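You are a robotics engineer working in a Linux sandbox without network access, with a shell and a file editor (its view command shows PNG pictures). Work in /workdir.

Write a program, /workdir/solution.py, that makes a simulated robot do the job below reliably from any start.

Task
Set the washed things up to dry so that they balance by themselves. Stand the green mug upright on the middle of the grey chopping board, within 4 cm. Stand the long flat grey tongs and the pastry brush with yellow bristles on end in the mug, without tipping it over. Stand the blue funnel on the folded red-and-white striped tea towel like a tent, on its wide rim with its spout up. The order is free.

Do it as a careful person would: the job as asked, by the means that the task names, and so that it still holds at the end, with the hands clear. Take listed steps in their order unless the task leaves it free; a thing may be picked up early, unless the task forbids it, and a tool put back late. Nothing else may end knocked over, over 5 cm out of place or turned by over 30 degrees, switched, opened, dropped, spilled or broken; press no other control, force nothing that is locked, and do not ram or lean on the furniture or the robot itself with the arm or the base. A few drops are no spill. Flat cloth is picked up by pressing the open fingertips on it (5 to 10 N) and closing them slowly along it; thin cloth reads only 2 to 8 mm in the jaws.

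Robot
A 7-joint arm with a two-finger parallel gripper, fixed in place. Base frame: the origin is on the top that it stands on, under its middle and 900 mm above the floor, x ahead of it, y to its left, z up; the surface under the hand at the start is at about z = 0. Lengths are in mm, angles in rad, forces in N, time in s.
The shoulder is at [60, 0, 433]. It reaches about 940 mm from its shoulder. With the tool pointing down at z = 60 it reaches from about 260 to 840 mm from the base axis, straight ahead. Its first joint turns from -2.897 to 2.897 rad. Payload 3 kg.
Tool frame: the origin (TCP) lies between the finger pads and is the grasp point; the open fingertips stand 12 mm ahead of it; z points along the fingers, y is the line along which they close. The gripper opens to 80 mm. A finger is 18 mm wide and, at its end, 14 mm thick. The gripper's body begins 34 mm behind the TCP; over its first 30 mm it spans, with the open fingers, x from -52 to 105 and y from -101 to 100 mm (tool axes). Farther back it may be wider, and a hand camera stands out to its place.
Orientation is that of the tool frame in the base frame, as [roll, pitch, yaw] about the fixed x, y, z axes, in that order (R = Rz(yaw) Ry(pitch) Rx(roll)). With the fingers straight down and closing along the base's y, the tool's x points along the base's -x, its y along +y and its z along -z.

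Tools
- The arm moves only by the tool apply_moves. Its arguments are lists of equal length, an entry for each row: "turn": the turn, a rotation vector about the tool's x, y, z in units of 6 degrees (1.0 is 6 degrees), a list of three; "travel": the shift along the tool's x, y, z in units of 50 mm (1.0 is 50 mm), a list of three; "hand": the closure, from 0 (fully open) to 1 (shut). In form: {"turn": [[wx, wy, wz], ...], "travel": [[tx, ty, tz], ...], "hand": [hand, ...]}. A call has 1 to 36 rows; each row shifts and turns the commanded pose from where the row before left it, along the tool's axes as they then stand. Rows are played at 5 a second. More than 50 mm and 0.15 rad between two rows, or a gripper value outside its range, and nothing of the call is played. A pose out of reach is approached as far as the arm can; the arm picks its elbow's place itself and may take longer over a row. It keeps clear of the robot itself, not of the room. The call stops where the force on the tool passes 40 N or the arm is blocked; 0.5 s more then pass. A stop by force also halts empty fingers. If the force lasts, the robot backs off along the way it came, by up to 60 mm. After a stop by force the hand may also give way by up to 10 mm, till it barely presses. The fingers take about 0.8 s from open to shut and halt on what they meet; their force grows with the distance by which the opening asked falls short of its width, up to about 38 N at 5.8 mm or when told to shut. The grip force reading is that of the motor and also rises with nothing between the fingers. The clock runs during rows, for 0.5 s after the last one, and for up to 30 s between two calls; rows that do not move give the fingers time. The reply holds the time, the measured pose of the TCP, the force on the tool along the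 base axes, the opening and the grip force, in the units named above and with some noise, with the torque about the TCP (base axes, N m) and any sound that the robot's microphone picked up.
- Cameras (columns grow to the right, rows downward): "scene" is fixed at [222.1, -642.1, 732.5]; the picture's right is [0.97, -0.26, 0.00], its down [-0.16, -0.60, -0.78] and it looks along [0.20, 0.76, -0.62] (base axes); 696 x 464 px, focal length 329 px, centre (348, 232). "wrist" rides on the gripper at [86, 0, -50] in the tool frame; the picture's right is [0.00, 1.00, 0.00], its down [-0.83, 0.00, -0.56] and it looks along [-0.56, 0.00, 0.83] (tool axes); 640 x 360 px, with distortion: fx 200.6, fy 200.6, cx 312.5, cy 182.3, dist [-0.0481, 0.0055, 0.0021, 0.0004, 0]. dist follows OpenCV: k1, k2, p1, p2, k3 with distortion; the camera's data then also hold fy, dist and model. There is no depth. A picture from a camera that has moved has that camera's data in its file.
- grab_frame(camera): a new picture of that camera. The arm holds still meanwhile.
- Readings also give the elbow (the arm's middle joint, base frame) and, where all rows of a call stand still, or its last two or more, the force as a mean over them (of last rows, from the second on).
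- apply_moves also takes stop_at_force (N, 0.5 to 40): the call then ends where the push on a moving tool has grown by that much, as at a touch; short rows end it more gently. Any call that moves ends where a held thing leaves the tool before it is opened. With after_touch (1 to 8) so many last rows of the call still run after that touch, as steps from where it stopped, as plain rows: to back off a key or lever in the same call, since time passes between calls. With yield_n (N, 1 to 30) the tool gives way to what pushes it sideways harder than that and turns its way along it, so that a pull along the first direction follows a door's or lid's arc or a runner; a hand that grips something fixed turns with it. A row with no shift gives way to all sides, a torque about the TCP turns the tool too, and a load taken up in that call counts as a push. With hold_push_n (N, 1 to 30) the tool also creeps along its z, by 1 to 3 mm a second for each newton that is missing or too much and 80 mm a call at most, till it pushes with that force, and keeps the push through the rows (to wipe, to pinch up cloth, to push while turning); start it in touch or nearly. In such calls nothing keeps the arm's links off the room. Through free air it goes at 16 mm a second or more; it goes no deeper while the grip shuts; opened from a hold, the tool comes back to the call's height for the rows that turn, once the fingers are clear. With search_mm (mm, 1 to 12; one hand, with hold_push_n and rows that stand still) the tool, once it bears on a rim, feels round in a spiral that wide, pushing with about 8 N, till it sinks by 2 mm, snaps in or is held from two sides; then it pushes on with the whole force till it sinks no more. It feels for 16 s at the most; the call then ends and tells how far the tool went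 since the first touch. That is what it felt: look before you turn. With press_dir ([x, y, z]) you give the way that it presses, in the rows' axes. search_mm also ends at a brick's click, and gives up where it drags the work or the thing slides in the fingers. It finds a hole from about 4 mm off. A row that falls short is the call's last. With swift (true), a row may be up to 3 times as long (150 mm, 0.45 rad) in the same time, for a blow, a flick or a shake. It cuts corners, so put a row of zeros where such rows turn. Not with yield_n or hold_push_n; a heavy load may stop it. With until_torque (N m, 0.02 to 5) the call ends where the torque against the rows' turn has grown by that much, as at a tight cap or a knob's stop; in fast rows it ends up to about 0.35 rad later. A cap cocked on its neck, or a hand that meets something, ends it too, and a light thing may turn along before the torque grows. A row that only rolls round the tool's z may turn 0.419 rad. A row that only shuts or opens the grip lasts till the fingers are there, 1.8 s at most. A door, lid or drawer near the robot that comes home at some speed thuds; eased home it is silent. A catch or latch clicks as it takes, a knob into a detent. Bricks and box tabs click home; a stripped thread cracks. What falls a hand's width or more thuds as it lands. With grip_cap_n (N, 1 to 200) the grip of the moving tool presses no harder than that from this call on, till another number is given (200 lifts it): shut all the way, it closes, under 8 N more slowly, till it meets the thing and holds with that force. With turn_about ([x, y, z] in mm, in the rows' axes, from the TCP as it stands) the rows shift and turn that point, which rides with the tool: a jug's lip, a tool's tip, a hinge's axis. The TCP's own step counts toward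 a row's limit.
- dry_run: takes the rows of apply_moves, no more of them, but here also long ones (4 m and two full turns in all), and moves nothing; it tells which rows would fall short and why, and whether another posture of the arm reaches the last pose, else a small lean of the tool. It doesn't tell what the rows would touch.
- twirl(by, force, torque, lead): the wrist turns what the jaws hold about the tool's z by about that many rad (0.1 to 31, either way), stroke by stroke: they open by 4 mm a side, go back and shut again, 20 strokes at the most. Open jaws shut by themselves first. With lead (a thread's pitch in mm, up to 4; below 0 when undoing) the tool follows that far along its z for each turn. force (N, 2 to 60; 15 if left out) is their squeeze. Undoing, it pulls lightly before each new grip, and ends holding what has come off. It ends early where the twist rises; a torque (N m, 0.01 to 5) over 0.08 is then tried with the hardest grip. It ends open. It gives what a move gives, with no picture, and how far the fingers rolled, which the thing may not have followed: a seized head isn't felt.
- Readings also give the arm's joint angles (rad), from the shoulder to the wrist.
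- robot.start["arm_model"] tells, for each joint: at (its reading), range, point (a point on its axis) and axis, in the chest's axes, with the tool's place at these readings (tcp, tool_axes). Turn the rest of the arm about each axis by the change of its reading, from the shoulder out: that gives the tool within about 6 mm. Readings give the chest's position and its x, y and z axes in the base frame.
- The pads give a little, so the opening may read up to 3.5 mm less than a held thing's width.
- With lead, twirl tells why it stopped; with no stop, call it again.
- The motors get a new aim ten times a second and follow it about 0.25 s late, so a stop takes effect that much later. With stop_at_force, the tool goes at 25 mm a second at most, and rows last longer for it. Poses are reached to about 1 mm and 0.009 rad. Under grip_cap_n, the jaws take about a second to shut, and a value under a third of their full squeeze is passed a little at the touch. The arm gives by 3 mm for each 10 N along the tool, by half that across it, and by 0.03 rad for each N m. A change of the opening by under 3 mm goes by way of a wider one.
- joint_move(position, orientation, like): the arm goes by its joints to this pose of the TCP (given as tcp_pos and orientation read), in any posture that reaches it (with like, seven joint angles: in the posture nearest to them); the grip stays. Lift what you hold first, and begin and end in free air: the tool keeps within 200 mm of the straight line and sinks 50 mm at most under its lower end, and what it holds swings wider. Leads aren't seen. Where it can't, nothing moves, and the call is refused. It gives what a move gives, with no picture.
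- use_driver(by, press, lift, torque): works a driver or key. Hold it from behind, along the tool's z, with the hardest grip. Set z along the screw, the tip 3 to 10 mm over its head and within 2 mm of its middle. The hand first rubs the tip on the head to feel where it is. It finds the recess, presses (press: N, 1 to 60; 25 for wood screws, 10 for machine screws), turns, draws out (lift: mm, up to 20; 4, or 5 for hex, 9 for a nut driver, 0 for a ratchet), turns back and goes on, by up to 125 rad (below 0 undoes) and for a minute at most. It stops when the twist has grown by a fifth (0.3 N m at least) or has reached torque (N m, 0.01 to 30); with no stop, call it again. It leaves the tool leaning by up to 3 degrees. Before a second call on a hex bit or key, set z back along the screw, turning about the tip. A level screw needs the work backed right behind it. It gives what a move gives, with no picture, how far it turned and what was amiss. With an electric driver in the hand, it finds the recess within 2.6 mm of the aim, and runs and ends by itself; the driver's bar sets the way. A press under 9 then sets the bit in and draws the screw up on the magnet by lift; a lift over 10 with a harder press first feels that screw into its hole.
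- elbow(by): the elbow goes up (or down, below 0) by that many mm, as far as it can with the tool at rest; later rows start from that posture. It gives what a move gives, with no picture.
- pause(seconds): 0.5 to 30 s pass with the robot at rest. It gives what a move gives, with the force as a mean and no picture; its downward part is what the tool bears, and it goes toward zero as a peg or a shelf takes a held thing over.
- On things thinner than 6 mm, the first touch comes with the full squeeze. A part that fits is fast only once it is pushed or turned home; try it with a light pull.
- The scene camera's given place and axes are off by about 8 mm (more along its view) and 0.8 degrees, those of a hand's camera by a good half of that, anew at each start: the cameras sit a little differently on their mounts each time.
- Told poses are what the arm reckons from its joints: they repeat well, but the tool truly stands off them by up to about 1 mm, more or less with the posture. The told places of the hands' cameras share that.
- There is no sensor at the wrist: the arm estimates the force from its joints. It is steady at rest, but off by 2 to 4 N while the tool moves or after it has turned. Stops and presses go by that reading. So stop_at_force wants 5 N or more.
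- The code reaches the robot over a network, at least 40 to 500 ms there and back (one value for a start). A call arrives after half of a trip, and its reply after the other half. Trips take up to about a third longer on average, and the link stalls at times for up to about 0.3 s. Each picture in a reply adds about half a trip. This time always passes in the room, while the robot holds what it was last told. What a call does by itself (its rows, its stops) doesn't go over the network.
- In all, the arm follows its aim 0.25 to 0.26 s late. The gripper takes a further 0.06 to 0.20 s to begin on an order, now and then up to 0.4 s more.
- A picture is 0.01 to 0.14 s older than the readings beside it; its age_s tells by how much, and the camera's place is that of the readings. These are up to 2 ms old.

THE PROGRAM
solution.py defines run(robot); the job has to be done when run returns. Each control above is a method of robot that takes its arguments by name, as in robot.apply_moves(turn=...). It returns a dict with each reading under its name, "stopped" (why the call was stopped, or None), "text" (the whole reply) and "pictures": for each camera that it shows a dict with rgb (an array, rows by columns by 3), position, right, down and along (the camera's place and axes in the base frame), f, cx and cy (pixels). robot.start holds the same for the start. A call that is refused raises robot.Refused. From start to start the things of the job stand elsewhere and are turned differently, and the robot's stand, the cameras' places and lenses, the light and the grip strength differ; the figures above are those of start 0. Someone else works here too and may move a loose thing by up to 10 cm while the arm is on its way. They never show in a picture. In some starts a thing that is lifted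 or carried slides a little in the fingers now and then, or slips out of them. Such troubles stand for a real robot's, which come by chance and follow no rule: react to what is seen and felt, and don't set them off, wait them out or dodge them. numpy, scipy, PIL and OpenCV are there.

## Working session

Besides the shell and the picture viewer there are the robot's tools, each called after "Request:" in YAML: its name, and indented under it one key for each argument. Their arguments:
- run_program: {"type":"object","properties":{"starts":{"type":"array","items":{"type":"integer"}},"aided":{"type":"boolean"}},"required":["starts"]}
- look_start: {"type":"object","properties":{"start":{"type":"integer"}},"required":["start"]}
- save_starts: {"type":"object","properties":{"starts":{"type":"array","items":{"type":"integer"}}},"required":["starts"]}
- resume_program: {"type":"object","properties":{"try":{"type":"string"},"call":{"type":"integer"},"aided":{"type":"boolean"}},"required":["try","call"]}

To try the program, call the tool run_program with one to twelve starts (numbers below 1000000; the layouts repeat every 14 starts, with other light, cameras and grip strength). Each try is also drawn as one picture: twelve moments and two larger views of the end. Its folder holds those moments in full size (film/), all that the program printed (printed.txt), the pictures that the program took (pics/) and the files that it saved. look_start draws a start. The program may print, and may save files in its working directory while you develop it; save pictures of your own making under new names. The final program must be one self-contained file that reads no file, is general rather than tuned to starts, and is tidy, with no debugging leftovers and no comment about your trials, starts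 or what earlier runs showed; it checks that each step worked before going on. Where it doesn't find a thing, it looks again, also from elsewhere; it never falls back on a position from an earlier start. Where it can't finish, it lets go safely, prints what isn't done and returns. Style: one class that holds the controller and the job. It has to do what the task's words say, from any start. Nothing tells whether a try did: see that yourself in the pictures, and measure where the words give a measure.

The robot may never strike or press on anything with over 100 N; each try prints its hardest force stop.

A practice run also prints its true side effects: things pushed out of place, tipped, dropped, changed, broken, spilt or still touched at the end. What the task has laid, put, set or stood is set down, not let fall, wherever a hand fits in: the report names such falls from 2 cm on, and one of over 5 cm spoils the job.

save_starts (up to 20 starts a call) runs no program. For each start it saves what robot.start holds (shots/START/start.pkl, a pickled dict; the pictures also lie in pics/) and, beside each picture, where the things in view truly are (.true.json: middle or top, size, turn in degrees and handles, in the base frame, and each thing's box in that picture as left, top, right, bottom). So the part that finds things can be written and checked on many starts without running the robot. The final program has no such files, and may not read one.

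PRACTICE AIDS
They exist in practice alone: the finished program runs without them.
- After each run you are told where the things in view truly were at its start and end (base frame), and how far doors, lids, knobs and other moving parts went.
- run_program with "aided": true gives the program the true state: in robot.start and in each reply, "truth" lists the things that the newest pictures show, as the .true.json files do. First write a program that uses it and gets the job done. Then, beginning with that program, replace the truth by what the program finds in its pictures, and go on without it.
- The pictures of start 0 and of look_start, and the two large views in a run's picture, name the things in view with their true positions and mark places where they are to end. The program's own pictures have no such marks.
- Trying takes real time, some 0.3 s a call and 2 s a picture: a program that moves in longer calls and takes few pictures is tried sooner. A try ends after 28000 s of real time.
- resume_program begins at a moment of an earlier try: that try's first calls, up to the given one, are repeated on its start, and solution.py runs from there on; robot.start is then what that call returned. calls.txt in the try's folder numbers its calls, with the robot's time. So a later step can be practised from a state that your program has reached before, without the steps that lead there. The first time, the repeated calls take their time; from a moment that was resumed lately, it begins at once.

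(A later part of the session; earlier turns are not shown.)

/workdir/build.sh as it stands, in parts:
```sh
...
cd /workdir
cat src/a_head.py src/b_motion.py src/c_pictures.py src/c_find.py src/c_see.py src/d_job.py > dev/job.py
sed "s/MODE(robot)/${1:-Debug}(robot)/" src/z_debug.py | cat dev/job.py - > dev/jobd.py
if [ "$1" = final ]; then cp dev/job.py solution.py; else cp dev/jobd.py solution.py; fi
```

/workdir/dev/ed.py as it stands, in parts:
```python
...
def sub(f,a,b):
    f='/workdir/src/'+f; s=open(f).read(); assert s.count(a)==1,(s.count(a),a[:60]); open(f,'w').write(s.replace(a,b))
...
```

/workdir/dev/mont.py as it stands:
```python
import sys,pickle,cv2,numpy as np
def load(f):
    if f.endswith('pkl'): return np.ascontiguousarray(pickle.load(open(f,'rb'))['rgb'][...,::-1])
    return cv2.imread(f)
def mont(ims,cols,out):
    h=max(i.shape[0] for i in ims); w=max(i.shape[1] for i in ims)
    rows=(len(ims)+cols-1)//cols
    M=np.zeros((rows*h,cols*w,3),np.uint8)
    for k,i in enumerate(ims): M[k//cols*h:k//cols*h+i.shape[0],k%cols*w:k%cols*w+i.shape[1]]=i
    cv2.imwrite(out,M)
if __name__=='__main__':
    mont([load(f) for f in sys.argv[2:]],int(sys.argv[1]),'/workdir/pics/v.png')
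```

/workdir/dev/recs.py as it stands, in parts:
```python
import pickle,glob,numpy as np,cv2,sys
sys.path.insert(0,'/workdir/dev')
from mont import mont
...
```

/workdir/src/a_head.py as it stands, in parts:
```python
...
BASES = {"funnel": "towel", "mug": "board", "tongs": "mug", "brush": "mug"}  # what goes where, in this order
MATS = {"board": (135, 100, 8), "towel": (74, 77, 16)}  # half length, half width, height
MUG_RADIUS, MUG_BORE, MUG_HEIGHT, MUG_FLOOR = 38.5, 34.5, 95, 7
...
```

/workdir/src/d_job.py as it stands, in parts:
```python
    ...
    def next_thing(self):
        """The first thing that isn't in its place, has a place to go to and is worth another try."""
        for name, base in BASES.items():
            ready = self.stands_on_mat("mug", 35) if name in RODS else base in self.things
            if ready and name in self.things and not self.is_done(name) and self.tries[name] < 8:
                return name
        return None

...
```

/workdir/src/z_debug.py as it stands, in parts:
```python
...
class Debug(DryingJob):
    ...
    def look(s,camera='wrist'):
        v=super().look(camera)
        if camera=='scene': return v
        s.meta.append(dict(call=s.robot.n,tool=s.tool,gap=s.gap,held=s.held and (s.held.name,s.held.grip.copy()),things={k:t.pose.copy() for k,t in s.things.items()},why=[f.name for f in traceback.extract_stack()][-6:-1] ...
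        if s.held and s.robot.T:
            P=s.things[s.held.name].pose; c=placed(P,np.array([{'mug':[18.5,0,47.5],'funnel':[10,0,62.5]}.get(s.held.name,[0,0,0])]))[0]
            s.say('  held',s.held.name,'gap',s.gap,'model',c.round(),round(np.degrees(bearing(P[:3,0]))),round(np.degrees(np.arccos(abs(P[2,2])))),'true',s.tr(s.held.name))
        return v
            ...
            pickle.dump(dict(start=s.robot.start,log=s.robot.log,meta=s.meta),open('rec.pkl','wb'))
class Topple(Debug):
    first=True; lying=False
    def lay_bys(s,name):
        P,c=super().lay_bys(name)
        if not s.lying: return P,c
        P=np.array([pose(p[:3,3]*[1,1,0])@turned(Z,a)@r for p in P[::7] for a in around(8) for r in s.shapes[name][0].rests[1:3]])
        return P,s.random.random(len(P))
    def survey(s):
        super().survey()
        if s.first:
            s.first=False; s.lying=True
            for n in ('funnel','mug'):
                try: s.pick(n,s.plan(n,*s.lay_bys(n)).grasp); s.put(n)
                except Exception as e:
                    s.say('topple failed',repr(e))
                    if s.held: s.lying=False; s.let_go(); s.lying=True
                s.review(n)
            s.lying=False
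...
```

View /workdir/pics/v.png

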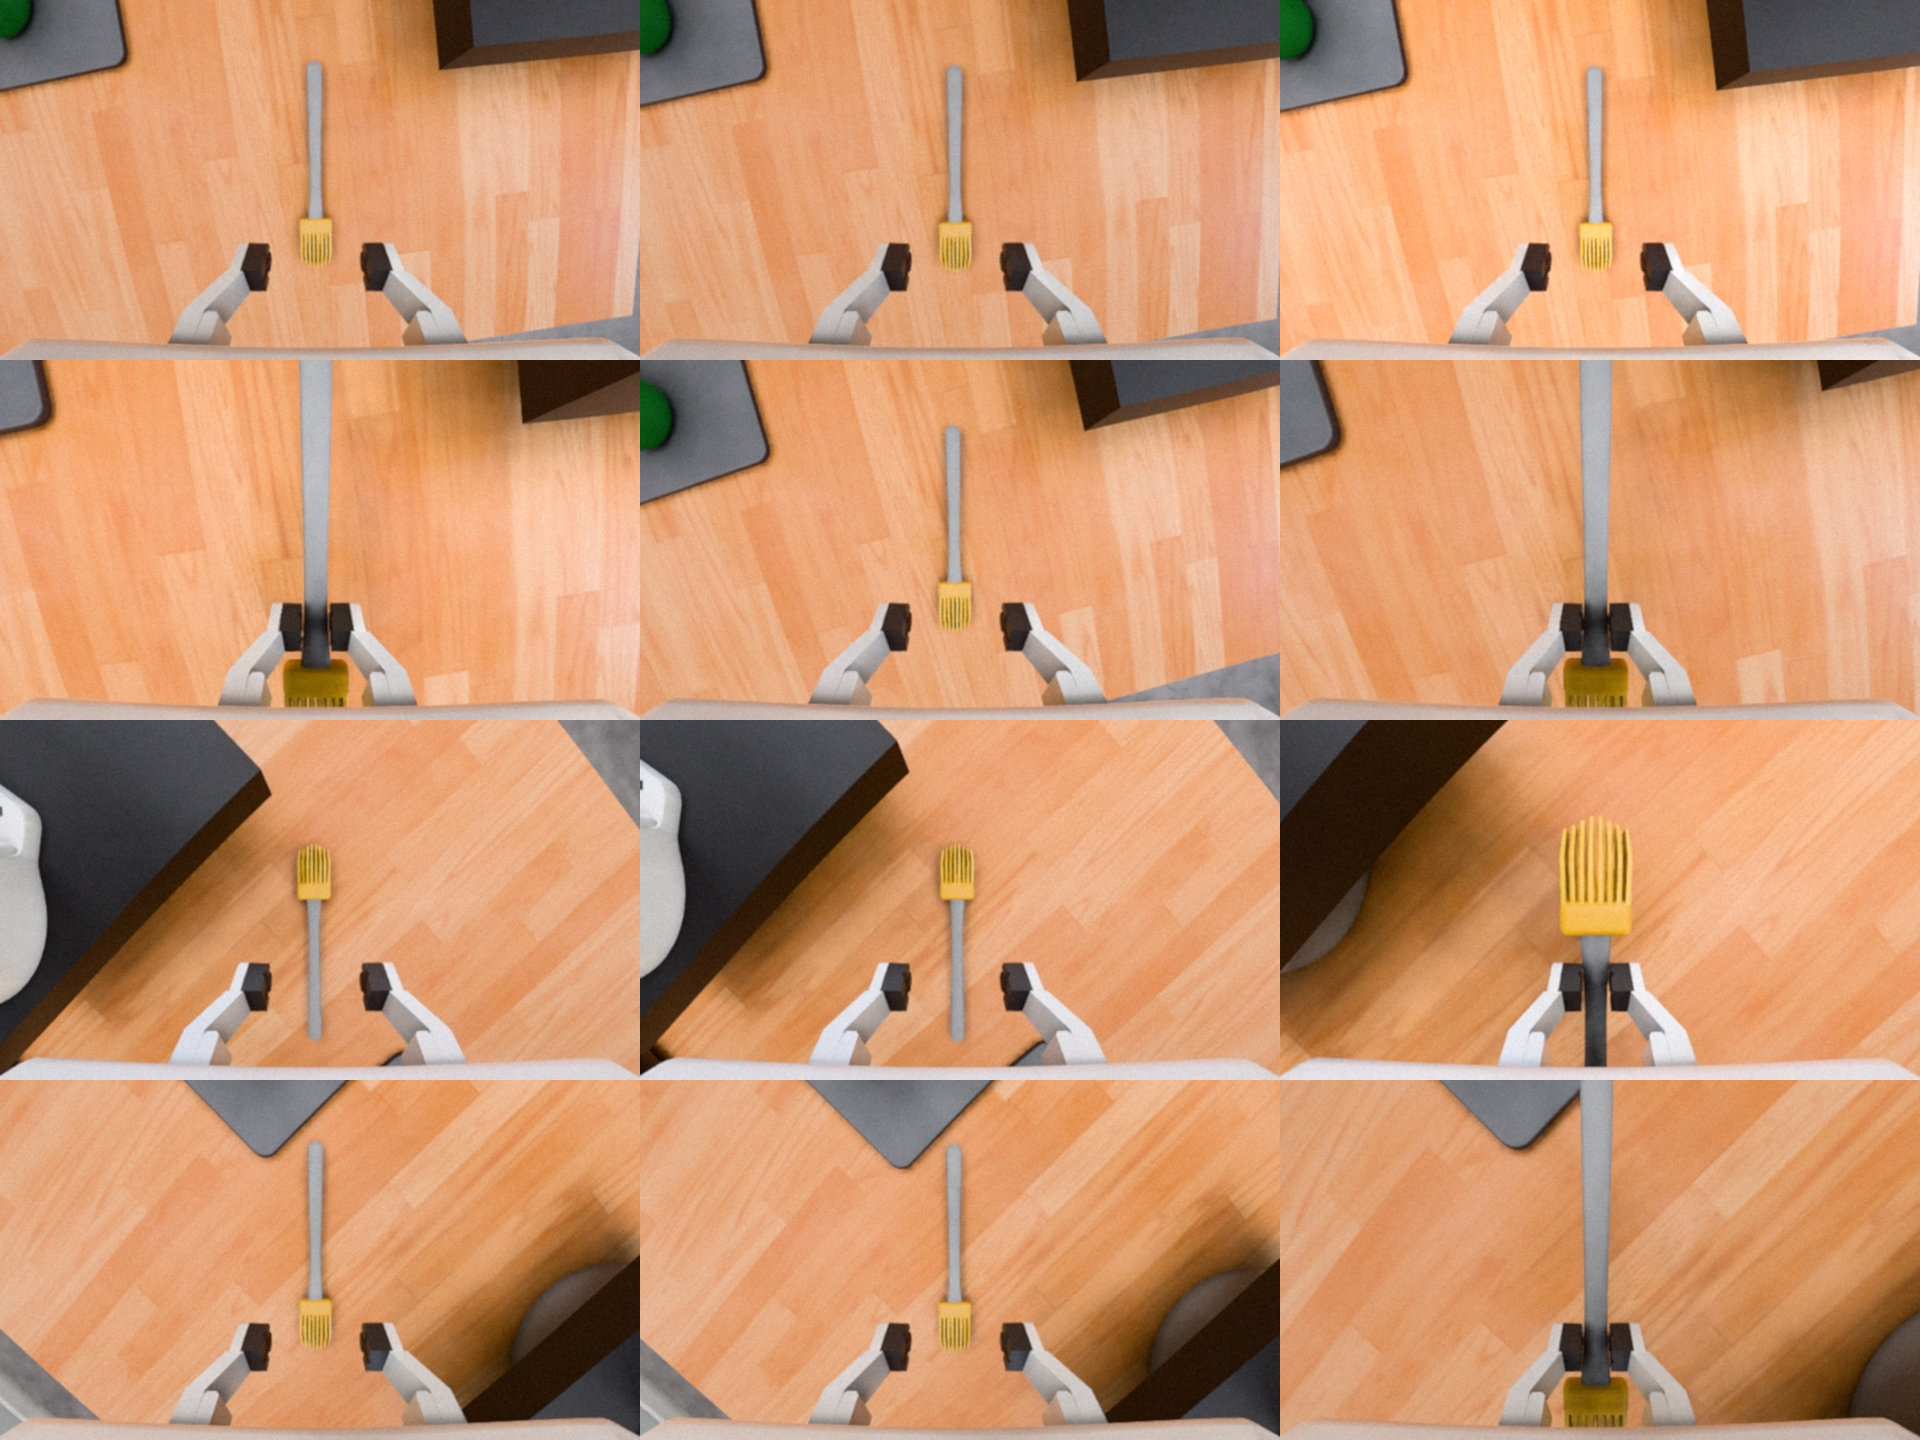

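Request:
run_program:
  starts: [1019,1008,1015,1016]
  aided: true

```text
start 1019: the program ran to its end; ended at 280 s after 145 calls; force stops 0; side effects: none; picture: runs/014_start1019/film.png
truly, at the start (base frame, mm): mug middle [820.0, 368.0, 48.0], turned -152.0 degrees; grey chopping board top [570.0, 40.0, 8.0], turned 180.0 degrees; grey tongs middle [525.0, 375.0, 7.0], turned 98.0 degrees; mug top [836.0, 377.0, 7.0], turned -152.0 degrees; yellow pastry brush middle [248.0, 280.0, 5.0], turned 83.0 degrees; funnel middle [334.0, -59.0, 63.0], turned 95.0 degrees; folded tea towel middle [550.0, -180.0, 8.0], turned 180.0 degrees; grey chopping board middle [570.0, 40.0, 4.0], turned 180.0 degrees; lemon middle [349.0, -271.0, 28.0]; lemon middle [410.0, -303.0, 28.0]; steel bowl of chopped herbs middle [769.0, -191.0, 35.0], turned 180.0 degrees
truly, at the end (base frame, mm): mug middle [570.0, 48.0, 56.0], turned 91.0 degrees; grey tongs middle [547.0, -20.0, 144.0], turned 63.0 degrees; yellow pastry brush middle [571.0, 22.0, 120.0], turned -57.0 degrees; funnel middle [549.0, -170.0, 79.0], turned 96.0 degrees; folded tea towel middle [550.0, -180.0, 8.0], turned 180.0 degrees; lid middle [650.0, -500.0, 282.0], turned 180.0 degrees; lid middle [520.0, -500.0, 95.0], turned 180.0 degrees; lemon middle [410.0, -303.0, 28.0]; balsamic bottle middle [650.0, -500.0, 144.0], turned 180.0 degrees; sprung leg of the tongs middle [550.0, -15.0, 151.0], turned to 1.0 degrees (shut 0.0, open 9.0); garlic bulb middle [430.0, -400.0, 26.0], turned 180.0 degrees; lemon middle [349.0, -271.0, 28.0]; spice jar middle [520.0, -500.0, 50.0], turned 180.0 degrees
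truly, parts that move: sprung leg of the tongs turns from 0 (shut) to 9 (open) degrees: -0 at the start, -0 to 4.1 on the way, 1 at the end; head of the pepper mill turns from 0 (shut) to 360 (open) degrees: 0 at the start, 0 to 0 on the way, 0 at the end
Trying again: the brush left the fingers.
Everything is set up to dry.

start 1008: the program ran to its end; ended at 316 s after 159 calls; force stops 0; side effects: none; picture: runs/014_start1008/film.png
truly, at the start (base frame, mm): mug middle [826.0, 97.0, 48.0], turned 165.0 degrees; grey chopping board top [554.0, 192.0, 8.0], turned 179.0 degrees; grey tongs middle [716.0, 367.0, 7.0], turned -15.0 degrees; mug top [843.0, 92.0, 7.0], turned 165.0 degrees; yellow pastry brush middle [275.0, 285.0, 5.0], turned 135.0 degrees; funnel middle [256.0, -77.0, 63.0], turned 90.0 degrees; folded tea towel middle [500.0, -230.0, 8.0], turned 180.0 degrees; grey chopping board middle [554.0, 192.0, 4.0], turned 179.0 degrees; sprung leg of the tongs middle [713.0, 368.0, 13.0], turned to -0.0 degrees (shut 0.0, open 9.0)
truly, at the end (base frame, mm): mug middle [555.0, 203.0, 56.0], turned 87.0 degrees; grey chopping board top [554.0, 192.0, 8.0], turned 179.0 degrees; grey tongs middle [516.0, 147.0, 144.0], turned 44.0 degrees; mug top [554.0, 185.0, 15.0], turned 87.0 degrees; yellow pastry brush middle [523.0, 175.0, 111.0], turned -139.0 degrees; funnel middle [497.0, -220.0, 79.0], turned 113.0 degrees; folded tea towel middle [500.0, -230.0, 8.0], turned -180.0 degrees; lid middle [600.0, -550.0, 282.0], turned -180.0 degrees; lid middle [470.0, -550.0, 95.0], turned 180.0 degrees; lemon middle [360.0, -353.0, 28.0]; lemon middle [299.0, -320.0, 28.0]; garlic bulb middle [380.0, -450.0, 26.0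], turned -180.0 degrees; balsamic bottle middle [600.0, -550.0, 144.0], turned -180.0 degrees; spice jar middle [470.0, -550.0, 50.0], turned 180.0 degrees
truly, parts that move: sprung leg of the tongs turns from 0 (shut) to 9 (open) degrees: -0 at the start, -0 to 3.5 on the way, 2.4 at the end; head of the pepper mill turns from 0 (shut) to 360 (open) degrees: 0 at the start, 0 to 0 on the way, 0 at the end
Trying again: the mug isn't where it was seen.
Trying again: the brush left the fingers.
Everything is set up to dry.

start 1015: the program ran to its end; ended at 265 s after 148 calls; force stops 0; side effects: none; picture: runs/014_start1015/film.png
truly, at the start (base frame, mm): mug middle [638.0, 284.0, 48.0], turned -127.0 degrees; grey chopping board top [596.0, 57.0, 8.0], turned 179.0 degrees; grey tongs middle [500.0, 436.0, 7.0], turned 4.0 degrees; mug top [649.0, 298.0, 7.0], turned -127.0 degrees; yellow pastry brush middle [180.0, 306.0, 5.0], turned -144.0 degrees; funnel middle [314.0, -68.0, 63.0], turned 91.0 degrees; folded tea towel middle [550.0, -180.0, 8.0], turned 180.0 degrees; lemon middle [410.0, -303.0, 28.0]; lemon middle [349.0, -271.0, 28.0]; garlic bulb middle [430.0, -400.0, 26.0], turned 180.0 degrees; grey chopping board middle [596.0, 57.0, 4.0], turned 179.0 degrees; steel bowl of chopped herbs middle [769.0, -191.0, 35.0], turned 180.0 degrees; lid middle [520.0, -500.0, 95.0], turned 180.0 degrees; spice jar middle [520.0, -500.0, 50.0], turned 180.0 degrees; balsamic bottle middle [650.0, -500.0, 144.0], turned 180.0 degrees
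truly, at the end (base frame, mm): mug middle [589.0, 51.0, 56.0], turned -152.0 degrees; grey chopping board top [596.0, 57.0, 8.0], turned 179.0 degrees; grey tongs middle [581.0, 108.0, 144.0], turned -61.0 degrees; mug top [605.0, 60.0, 15.0], turned -152.0 degrees; yellow pastry brush middle [578.0, 77.0, 111.0], turned 125.0 degrees; funnel middle [546.0, -172.0, 79.0], turned 114.0 degrees; folded tea towel middle [550.0, -180.0, 8.0], turned 180.0 degrees; lid middle [650.0, -500.0, 282.0], turned 180.0 degrees; lid middle [520.0, -500.0, 95.0], turned 180.0 degrees; lemon middle [410.0, -303.0, 28.0]; balsamic bottle middle [650.0, -500.0, 144.0], turned 180.0 degrees; garlic bulb middle [430.0, -400.0, 26.0], turned 180.0 degrees; lemon middle [349.0, -271.0, 28.0]; spice jar middle [520.0, -500.0, 50.0], turned 180.0 degrees
truly, parts that move: sprung leg of the tongs turns from 0 (shut) to 9 (open) degrees: -0 at the start, -0 to 4.2 on the way, 3.8 at the end; head of the pepper mill turns from 0 (shut) to 360 (open) degrees: 0 at the start, 0 to 0 on the way, 0 at the end
Everything is set up to dry.

start 1016: the program ran to its end; ended at 239 s after 125 calls; force stops 0; side effects: none; picture: runs/014_start1016/film.png
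truly, at the start (base frame, mm): mug middle [589.0, 329.0, 48.0], turned 38.0 degrees; grey chopping board top [618.0, 108.0, 8.0], turned 1.0 degrees; grey tongs middle [233.0, 463.0, 7.0], turned 151.0 degrees; yellow pastry brush middle [334.0, 226.0, 5.0], turned -32.0 degrees; funnel middle [335.0, -72.0, 63.0], turned -1.0 degrees; folded tea towel middle [550.0, -180.0, 8.0], turned 180.0 degrees; grey chopping board middle [618.0, 108.0, 4.0], turned 1.0 degrees; sprung leg of the tongs middle [236.0, 461.0, 13.0], turned to -0.0 degrees (shut 0.0, open 9.0)
truly, at the end (base frame, mm): mug middle [627.0, 109.0, 56.0], turned 14.0 degrees; grey chopping board top [618.0, 108.0, 8.0], turned 1.0 degrees; grey tongs middle [587.0, 55.0, 143.0], turned 63.0 degrees; mug top [610.0, 105.0, 15.0], turned 14.0 degrees; yellow pastry brush middle [608.0, 96.0, 121.0], turned -62.0 degrees; funnel middle [557.0, -179.0, 79.0], turned 21.0 degrees; folded tea towel middle [550.0, -180.0, 8.0], turned 180.0 degrees; lid middle [650.0, -500.0, 282.0], turned 180.0 degrees; lid middle [520.0, -500.0, 95.0], turned 180.0 degrees; lemon middle [410.0, -303.0, 28.0]; balsamic bottle middle [650.0, -500.0, 144.0], turned 180.0 degrees; garlic bulb middle [430.0, -400.0, 26.0], turned 180.0 degrees; lemon middle [349.0, -271.0, 28.0]; spice jar middle [520.0, -500.0, 50.0], turned 180.0 degrees; sprung leg of the tongs middle [590.0, 60.0, 151.0], turned to 1.0 degrees (shut 0.0, open 9.0)
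truly, parts that move: sprung leg of the tongs turns from 0 (shut) to 9 (open) degrees: -0 at the start, -0 to 4 on the way, 1 at the end; top drawer slides from 0 (shut) to 495 (open) mm: 0 at the start, 0 to 0 on the way, 0 at the end; head of the pepper mill turns from 0 (shut) to 360 (open) degrees: 0 at the start, 0 to 0 on the way, 0 at the end; second drawer slides from 0 (shut) to 495 (open) mm: 0 at the start, 0 to 0 on the way, 0 at the end
Everything is set up to dry.
```

```bash
cd /workdir && for s in 1008 1015 1016; do echo $s; ls runs/013_start$s/pics | grep png | sed 's/_wrist.png//; s/_scene.png/S/' | tr '\n' ' '; echo; done; export OMP_NUM_THREADS=1; python dev/audit.py 014
```

```text
1008
000S 000 003 006 008 011 013 016 023 026 030 037 039 042 045 053 055 059 067 069 071 072S 074 082 084 086 089 091 093 094S 096 103 106 107S 112 113S 120 122 124 125S 127 134 136 137S 141 142S 149 151 153 156 158 160 163 165 167 
1015
000S 000 003 006 008 011 013 016 023 026 029 037 039 041 044 051 054 057 065 067 069 070S 072 082 084 087 089 092 094 095S 097 104 106 107S 112 113S 120 122 124 127 133 136 139 146 148 150 151S 153 160 162 163S 167 168S 177 179 181 184 186 188 191 193 195 
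1016
000S 000 003 006 008 011 013 016 023 026 029 037 039 041 044 051 054 057 065 067 069 070S 072 080 082 084 087 089 091 092S 094 101 104 105S 110 111S 118 120 122 123S 125 132 134 135S 139 140S 149 151 153 156 158 160 163 165 167 
1008 159 316s ok mug 7/11 fun 1 z 144 111 | 36 mug 0.09 d212 a10 MOVED; 36 T:mug isn't where it was seen"; 48 cost mug 7.0; 56 mug 0.79 d5 a2 MOVED; 80 heldErr ton 9; 108 T:brush left the fingers'
1015 148 265s ok mug 10/9 fun 1 z 144 111 | 68 heldErr ton 396; 84 plan brush None 288; 103 joint_move None
1016 125 239s ok mug 10/9 fun 3 z 143 121 | 107 joint_move None
1019 145 280s ok mug 11/8 fun 0 z 144 120 | 92 T:brush left the fingers'; 127 joint_move None
```

```bash
cd /workdir && python dev/mont.py 3 runs/013_start1008/pics/{008,074,084}_wrist.png runs/013_start1015/pics/{008,072,084}_wrist.png runs/013_start1016/pics/{008,072,082}_wrist.png; sed -n 25,40p runs/014_start1015/log.txt | cut -c1-170
```

```text
[57 99s] plan tongs cost 1.1 at [-5.  0.  4.] tilt 0.21 -> 0.97 wrist 0.7 -> 1.2 axis [-0.19  0.34  0.92] cpu 0.4
[58 99s]   stayed True [[-9.0, 11.0]]
[60 105s]   refit tongs q 0.87 n 181 d 2 a 0 
[66 114s]   held tongs gap 16.1 model [502. 437.  57.] -176 0 true [500, 437, 57] 4 4 [48, 65]
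[66 114s]   refit tongs q 0.92 n 218 d 1 a 1 
[66 114s] plan tongs cost 1.1 at [-5.  0.  8.] tilt 0.20 -> 0.97 wrist 0.7 -> 1.2 axis [-0.19  0.34  0.92] cpu 0.1
[68 118s]   held tongs gap 16.1 model [574. 115. 276.] 121 67 true [500, 437, 57] 4 4 [48, 65]
[68 118s]   refit tongs q 0.86 n 193 d 1 a 1 
[69 118s]   stayed True [[-9.0, 11.0], [-10.0, 10.0]]
[73 128s]   held tongs gap 16.1 model [585.  95. 154.] 120 67 true [584, 97, 156] -60 67 [14, 299]
[73 128s]   refit tongs q 0.87 n 196 d 1 a 1 
[74 128s]   stayed True [[-9.0, 11.0], [-10.0, 10.0], [-10.0, 10.0]]
[74 128s] release tongs lowest 12.9 q [-0.56  0.84  0.53  1.84  0.41  1.18  0.7 ]
[84 142s]   seen mug [606.  57.   8.] [-0.89 -0.45 -0.01] q 0.65 done true [589, 51, 56] -152 0 [8, 103]
[84 142s]   seen tongs [584. 106. 145.] [-0.26  0.42  0.87] q 0.73 done true [579, 107, 144] -60 57 [13, 275]
[84 142s] plan brush None 288
```

View /workdir/pics/v.png

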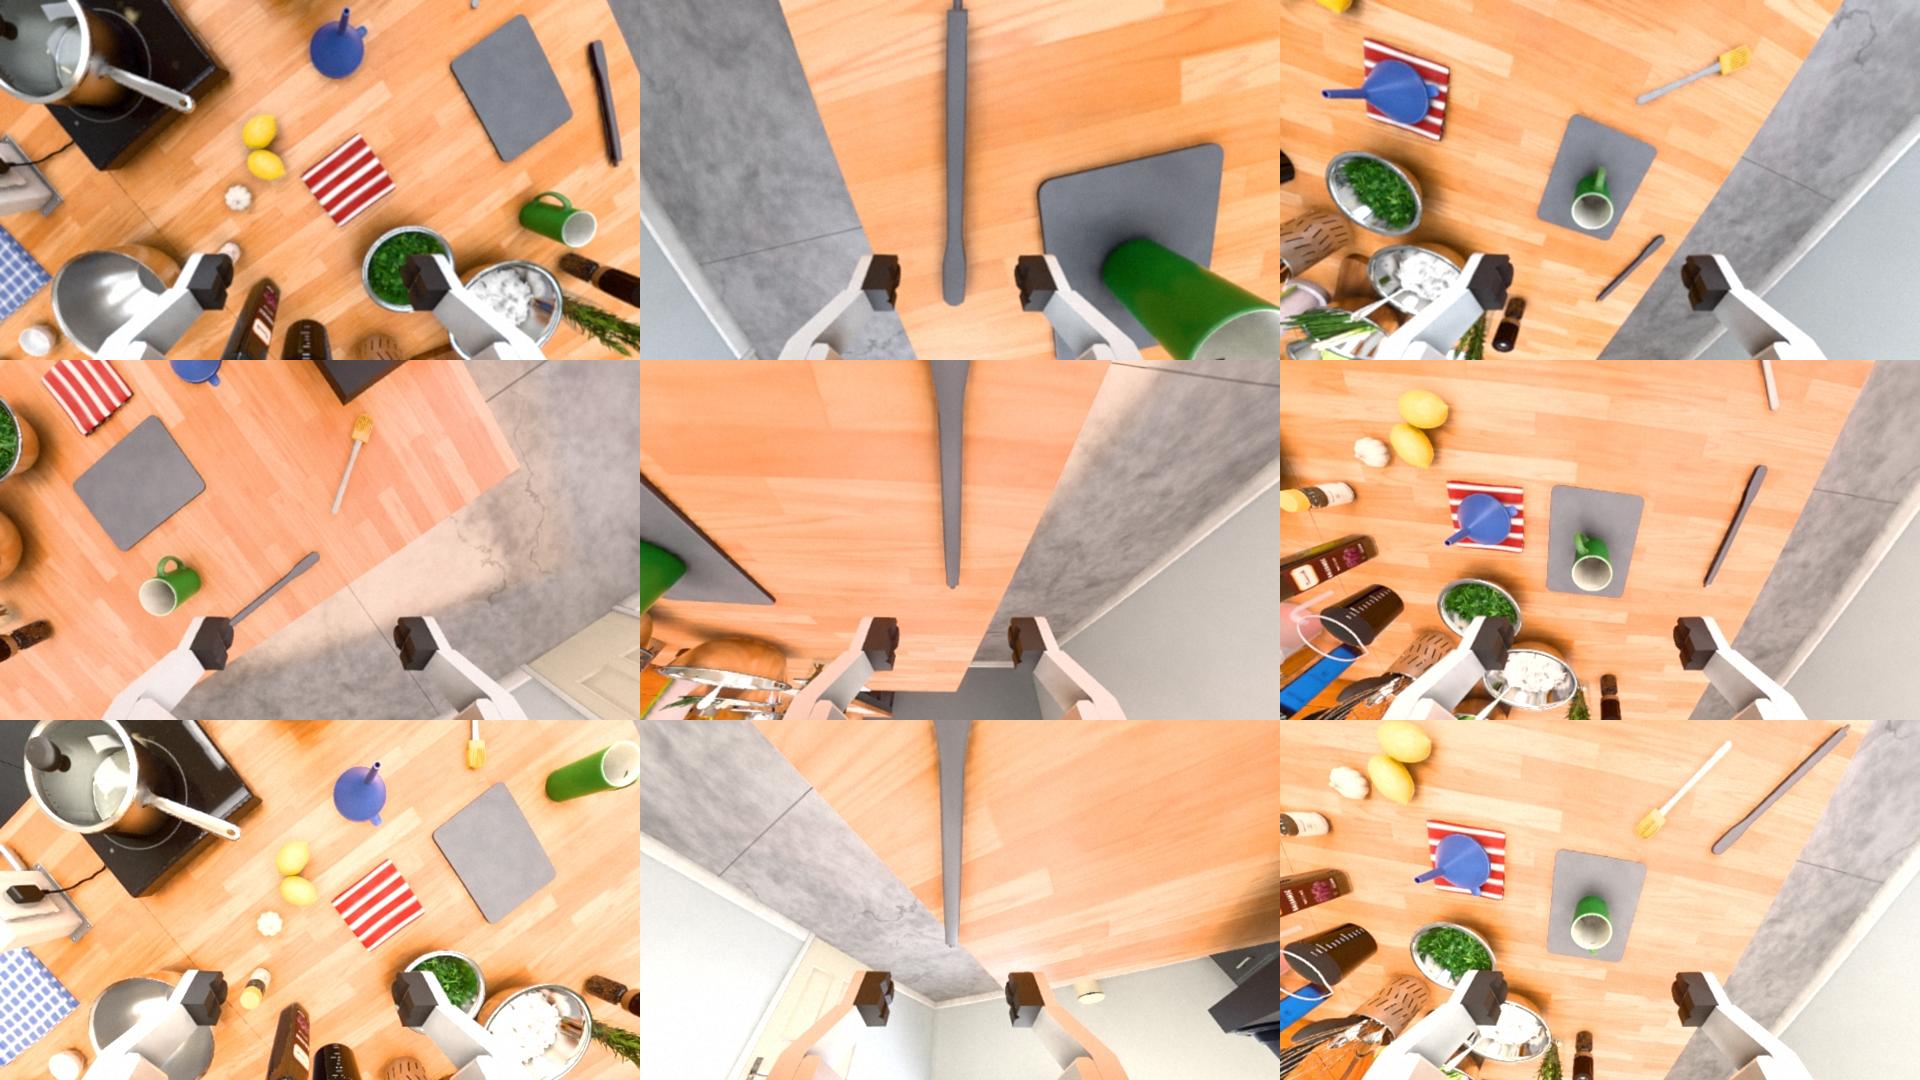

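```bash
cd /workdir && for s in 1008 1015 1016; do echo $s; sed -n 56,68p runs/013_start$s/calls.txt | tr '\n' ';'; echo; done
cat > solution.py <<'EOF'
def run(robot):
    print({k:v for k,v in robot.start.items() if k in ('clock','tcp_pos','orientation','force','finger_gap','grasp_force','stopped','joint angles')})
EOF
```

```text
1008
56 113.3 s apply_moves;57 113.5 s grab_frame;58 115.7 s grab_frame;59 120.8 s apply_moves;60 121.0 s grab_frame;61 123.0 s apply_moves;62 124.5 s apply_moves;63 126.4 s apply_moves;64 127.5 s apply_moves;65 131.9 s apply_moves;66 132.2 s grab_frame;67 134.3 s apply_moves;68 134.5 s grab_frame;
1015
56 97.0 s apply_moves;57 97.1 s grab_frame;58 98.9 s grab_frame;59 102.0 s apply_moves;60 102.0 s grab_frame;61 103.8 s apply_moves;62 105.3 s apply_moves;63 106.9 s apply_moves;64 108.5 s apply_moves;65 110.0 s apply_moves;66 111.2 s apply_moves;67 114.2 s apply_moves;68 114.3 s grab_frame;
1016
56 106.1 s apply_moves;57 106.3 s grab_frame;58 108.0 s grab_frame;59 113.0 s apply_moves;60 113.1 s grab_frame;61 114.9 s apply_moves;62 116.3 s apply_moves;63 117.3 s apply_moves;64 118.5 s apply_moves;65 122.8 s apply_moves;66 122.9 s grab_frame;67 124.6 s apply_moves;68 124.8 s grab_frame;
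```

Request:
resume_program:
  try: "013_start1008"
  call: 62

```text
start 1008: the program ran to its end; ended at 125 s after 0 calls; force stops 0; side effects: tongs leg is still touched; picture: runs/015_start1008/film.png
truly, at the start (base frame, mm): mug middle [826.0, 97.0, 48.0], turned 165.0 degrees; grey chopping board top [554.0, 192.0, 8.0], turned 179.0 degrees; grey tongs middle [716.0, 367.0, 7.0], turned -15.0 degrees; mug top [843.0, 92.0, 7.0], turned 165.0 degrees; yellow pastry brush middle [275.0, 285.0, 5.0], turned 135.0 degrees; funnel middle [256.0, -77.0, 63.0], turned 90.0 degrees; folded tea towel middle [500.0, -230.0, 8.0], turned 180.0 degrees; grey chopping board middle [554.0, 192.0, 4.0], turned 179.0 degrees; sprung leg of the tongs middle [713.0, 368.0, 13.0], turned to -0.0 degrees (shut 0.0, open 9.0)
truly, at the end (base frame, mm): mug middle [545.0, 191.0, 56.0], turned -173.0 degrees; grey chopping board top [554.0, 192.0, 8.0], turned 179.0 degrees; grey tongs middle [772.0, 380.0, 7.0], turned -13.0 degrees; mug top [563.0, 194.0, 15.0], turned -173.0 degrees; yellow pastry brush middle [275.0, 285.0, 5.0], turned 135.0 degrees; funnel middle [496.0, -221.0, 79.0], turned 114.0 degrees; folded tea towel middle [500.0, -230.0, 8.0], turned -180.0 degrees; sprung leg of the tongs middle [768.0, 382.0, 13.0], turned to -0.0 degrees (shut 0.0, open 9.0); grey chopping board middle [554.0, 192.0, 4.0], turned 179.0 degrees; pepper mill middle [1022.0, 118.0, 37.0], turned -130.0 degrees; head of the pepper mill middle [1022.0, 118.0, 104.0], turned to 0.0 degrees (shut 0.0, open 360.0)
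truly, parts that move: sprung leg of the tongs turns from 0 (shut) to 9 (open) degrees: -0 at the start, -0 to -0 on the way, -0 at the end; head of the pepper mill turns from 0 (shut) to 360 (open) degrees: 0 at the start, 0 to 0 on the way, 0 at the end
{'stopped': "stopped in row 4: the force on the tool changed by as much as was asked; the commanded pose now lies on the row's line, as far along as the tool got", 'clock': 124.5, 'tcp_pos': [702.0, 371.5, 29.6], 'orientation': [-3.138, -0.353, -0.259], 'force': [-0.1, -0.2, 0.2], 'finger_gap': 54.1, 'grasp_force': 0.1, 'joint angles': [0.581, 1.176, -0.061, 1.346, -0.501, 0.421, -1.881]}
```

Request:
resume_program:
  try: "013_start1016"
  call: 62

```text
start 1016: the program ran to its end; ended at 116 s after 0 calls; force stops 0; side effects: none; picture: runs/016_start1016/film.png
truly, at the start (base frame, mm): mug middle [589.0, 329.0, 48.0], turned 38.0 degrees; grey chopping board top [618.0, 108.0, 8.0], turned 1.0 degrees; grey tongs middle [233.0, 463.0, 7.0], turned 151.0 degrees; yellow pastry brush middle [334.0, 226.0, 5.0], turned -32.0 degrees; funnel middle [335.0, -72.0, 63.0], turned -1.0 degrees; folded tea towel middle [550.0, -180.0, 8.0], turned 180.0 degrees; grey chopping board middle [618.0, 108.0, 4.0], turned 1.0 degrees; sprung leg of the tongs middle [236.0, 461.0, 13.0], turned to -0.0 degrees (shut 0.0, open 9.0)
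truly, at the end (base frame, mm): mug middle [628.0, 109.0, 56.0], turned 15.0 degrees; grey chopping board top [618.0, 108.0, 8.0], turned 1.0 degrees; grey tongs middle [300.0, 408.0, 7.0], turned 150.0 degrees; mug top [610.0, 105.0, 15.0], turned 15.0 degrees; funnel middle [557.0, -178.0, 79.0], turned 21.0 degrees; folded tea towel middle [550.0, -180.0, 8.0], turned 180.0 degrees; sprung leg of the tongs middle [304.0, 406.0, 13.0], turned to -0.0 degrees (shut 0.0, open 9.0); top drawer middle [180.0, 274.0, -130.0], slid to 0.0 (shut 0.0, open 495.0); second drawer middle [180.0, 274.0, -272.0], slid to 0.0 (shut 0.0, open 495.0)
truly, parts that move: sprung leg of the tongs turns from 0 (shut) to 9 (open) degrees: -0 at the start, -0 to -0 on the way, -0 at the end; top drawer slides from 0 (shut) to 495 (open) mm: 0 at the start, 0 to 0 on the way, 0 at the end; head of the pepper mill turns from 0 (shut) to 360 (open) degrees: 0 at the start, 0 to 0 on the way, 0 at the end; second drawer slides from 0 (shut) to 495 (open) mm: 0 at the start, 0 to 0 on the way, 0 at the end
{'stopped': "stopped in row 4: the force on the tool changed by as much as was asked; the commanded pose now lies on the row's line, as far along as the tool got", 'clock': 116.3, 'tcp_pos': [228.7, 465.1, 26.8], 'orientation': [-3.14, 0.204, -0.511], 'force': [-0.3, 1.1, 0.3], 'finger_gap': 54.0, 'grasp_force': 0.1, 'joint angles': [0.81, 0.81, 0.302, 2.264, -0.133, 0.098, -1.475]}
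```

Request:
resume_program:
  try: "013_start1015"
  call: 64

```text
start 1015: the program ran to its end; ended at 108 s after 0 calls; force stops 0; side effects: none; picture: runs/017_start1015/film.png
truly, at the start (base frame, mm): mug middle [638.0, 284.0, 48.0], turned -127.0 degrees; grey chopping board top [596.0, 57.0, 8.0], turned 179.0 degrees; grey tongs middle [500.0, 436.0, 7.0], turned 4.0 degrees; mug top [649.0, 298.0, 7.0], turned -127.0 degrees; yellow pastry brush middle [180.0, 306.0, 5.0], turned -144.0 degrees; funnel middle [314.0, -68.0, 63.0], turned 91.0 degrees; folded tea towel middle [550.0, -180.0, 8.0], turned 180.0 degrees; lemon middle [410.0, -303.0, 28.0]; lemon middle [349.0, -271.0, 28.0]; garlic bulb middle [430.0, -400.0, 26.0], turned 180.0 degrees; grey chopping board middle [596.0, 57.0, 4.0], turned 179.0 degrees; steel bowl of chopped herbs middle [769.0, -191.0, 35.0], turned 180.0 degrees; lid middle [520.0, -500.0, 95.0], turned 180.0 degrees; spice jar middle [520.0, -500.0, 50.0], turned 180.0 degrees; balsamic bottle middle [650.0, -500.0, 144.0], turned 180.0 degrees
truly, at the end (base frame, mm): grey tongs middle [520.0, 373.0, 7.0], turned -5.0 degrees; yellow pastry brush middle [180.0, 306.0, 5.0], turned -144.0 degrees; folded tea towel middle [550.0, -180.0, 8.0], turned 180.0 degrees; sprung leg of the tongs middle [517.0, 374.0, 13.0], turned to -0.0 degrees (shut 0.0, open 9.0); grey chopping board middle [596.0, 57.0, 4.0], turned 179.0 degrees
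truly, parts that move: sprung leg of the tongs turns from 0 (shut) to 9 (open) degrees: -0 at the start, -0 to -0 on the way, -0 at the end; head of the pepper mill turns from 0 (shut) to 360 (open) degrees: 0 at the start, 0 to 0 on the way, 0 at the end
{'stopped': None, 'clock': 108.5, 'tcp_pos': [507.3, 435.5, 14.7], 'orientation': [3.14, 0.206, -3.077], 'force': [0.0, 1.0, -1.8], 'finger_gap': 0.0, 'grasp_force': 29.8, 'joint angles': [0.737, 0.97, 0.0, 1.819, -0.593, 0.227, 1.243]}
```

```bash
cd /workdir && cat > /tmp/e2.py <<'EOF'
import sys; sys.path.insert(0,'/workdir/dev')
from ed import *
sub('z_debug.py','class Topple(Debug):','''class Peek(Debug):
    def feel(s,*path,step=5):
        if not s.held and step==5: s.look()
        return super().feel(*path,step=step)
    def set_opening(s,o):
        if o==0: s.look()
        super().set_opening(o)
class Topple(Debug):''')
sub('d_job.py','self.tries[name] < 8','self.tries[name] < MOST_TRIES')
sub('a_head.py','MATS = {','MOST_TRIES = 20\nMATS = {')
EOF
python /tmp/e2.py && ./build.sh Peek && cat dev/t_survey.py dev/t_replay.py dev/show5.py
```

```text
import sys,time; sys.path.insert(0,'dev')
from recs import *
from multiprocessing import Pool
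cv2.setNumThreads(1)
def topview(j):
    im=np.zeros((340,240,3),np.uint8); im[j.on_counter>0]=(40,40,40); ix=lambda P:(np.clip((P[:,1]+800)//5,0,339).astype(int),np.clip((P[:,0]+100)//5,0,239).astype(int))
    im[ix(j.counter.data)]=(40,80,130)
    for p in j.clutter:
        y,x=ix(p[None]); im[y[0]-1:y[0]+2,x[0]-1:x[0]+2]=cv2.applyColorMap(np.uint8([[p[2]]]),cv2.COLORMAP_JET)
    for n in j.things: im[ix(j.cloud(n))]=255
    return cv2.resize(im,None,fx=1.5,fy=1.5)
def one(d):
    r=load(d); j=job(r); t=time.time(); k=[i for i,m in enumerate(r['meta']) if 'survey' not in m['why']]; k=k[0] if k else len(r['meta'])
    vs=[view(j,m) for m in r['meta'][:k]]; j.calibrate(vs); j.map_counter(vs); s=d.split('/')[-1]; E=[]
    for n in ('board','towel','funnel','mug','brush','tongs'):
        f=j.things[n]=j.search(vs,n); e=err(n,f,r['meta'][k-1]['T']); E.append(np.r_[e,f.quality])
        if f.quality<.6 or abs(e).max()>4: s+=' %s %.2f %s'%(n[:3],f.quality,fmt(e))
    j.map_clutter(vs)
    pickle.dump(dict(mount_error=j.mount_error,on_counter=j.on_counter,counter=j.counter,clutter=j.clutter),open(d+'/state.pkl','wb'))
    return s+' %d %.0fs'%([f.shape is x for x in j.shapes[n]].index(True),time.time()-t),E,topview(j)
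if __name__=='__main__':
    with Pool(2) as p: R=p.map(one,[d for d in RUNS if len(sys.argv)<2 or any(d.endswith('start'+a) or '/'+a+'_' in d for a in sys.argv[1:])],1)
    print('; '.join(r[0] for r in R))
    print(np.nanmedian(abs(np.array([r[1] for r in R])),0).round(2).tolist())
    mont([r[2] for r in R[:8]],4,'pics/v.png')
import sys,time; sys.path.insert(0,'dev')
from recs import *
from jobd import true_pose,SimpleNamespace,RODS,inv,Rotation
from multiprocessing import Pool
cv2.setNumThreads(1)
def setup(d):
    r=load(d); j=job(r); d=d if isinstance(d,str) else sorted(glob.glob(f'/workdir/runs/*_start{d}'))[-1]
    j.__dict__.update(pickle.load(open(d+'/state.pkl','rb'))); return r,j
def at(j,m):
    j.things={k:SimpleNamespace(pose=P,shape=j.shapes[k][0]) for k,P in m['things'].items()}
    j.held=m['held'] and SimpleNamespace(name=m['held'][0],grip=m['held'][1],contents=[]); return view(j,m)
def one(d):
    r,j=setup(d); s=d.split('start')[-1]+':'; M=r['meta']; mode=sys.argv[1]; Q=[]
    for i,m in enumerate(M):
        if mode=='hover' and m['why'][-1]=='pick':
            v=at(j,m); n=min(('mug','funnel',*RODS),key=lambda n:np.linalg.norm((m['things'][n]-m['tool'])[:2,3]))
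            f,mv=j.refit(v,n); e=err(n,f,m['T'])
            if mv or f.quality<.6 or abs(e[:2]).max()>3: s+=' %d%s %.2f%s%s'%(i,n[:3],f.quality,fmt(e),'!'*mv)
        if mode=='held' and m['held']:
            v=at(j,m); n=m['held'][0]; f0=(j.screen([v],n),j.fit([v],n,j.things[n].shape,j.things[n].pose,0))[1]; f,mv=j.refit(v,n)
            D=inv(j.things[n].pose)@f.pose; e=np.r_[D[:3,3],np.degrees(np.arccos(min(1,D[0,0] if n in RODS else D[2,2])))]
            if mv or f.quality<.6: s+=' %d%s %.2f%s%s'%(i,n[:3],f.quality,fmt(e),'!'*mv)
            b={'mug':'board','funnel':'towel'}.get(n,'mug')
            if np.linalg.norm((j.things[b].pose-j.things[n].pose)[:2,3])<90: f,mv=j.refit(v,b); s+=' [%s %.2f %d%s]'%(b[:2],f.quality,f.length,'!'*mv)
        if mode=='inspect' and 'inspect' in m['why'] and (i+1==len(M) or 'inspect' not in M[i+1]['why']):
            vs=[at(j,x) for x in M[i-2:i+1] if x['why']==m['why']]; T=m['T']
            for n in ('funnel','mug','brush','tongs'):
                P=true_pose(n,T)
                if np.linalg.norm((P-(m['tool']+M[i-1]['tool'])/2)[:2,3])>190 : continue
                f=j.things[n]=j.search(vs,n,j.things[n].pose[:3,3]); e=err(n,f,T)
                if f.quality<.5 or abs(e).max()>7: s+=' %d%s%s %.2f%s'%(i,n[:3],'^' if abs(P[2,0])>.5 else '',f.quality,fmt(e))
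    return s
if __name__=='__main__':
    with Pool(2) as p: R=p.map(one,[d for d in RUNS if len(sys.argv)<3 or any(d.endswith('start'+a) or '/'+a+'_' in d for a in sys.argv[2:])],1)
    print('\n'.join(R).replace('-0 ','0 '))
import sys; sys.path.insert(0,'dev')
from show2 import *
ims=[]
for a in sys.argv[1:]:
    d,c,n=a.split(':'); r,j=setup(int(d)); m=[m for m in r['meta'] if m['call']==int(c)][0]; v=at(j,m); im=v.bgr.copy()
    if n:
        f,mv=j.refit(v,n); j.screen([v],n); f0=j.fit([v],n,f.shape,j.things[n].pose,0)
        draw2(j,v,j.things[n],im,(0,0,0)); draw2(j,v,f,im,None); cv2.putText(im,'%s %.2f>%.2f %s'%(a,f0.quality,f.quality,'MOVED'*int(mv)),(134,352),0,.5,(255,0,0),1)
    ims.append(im[:,130:500])
mont(ims,min(4,len(ims)),'pics/v.png')
```

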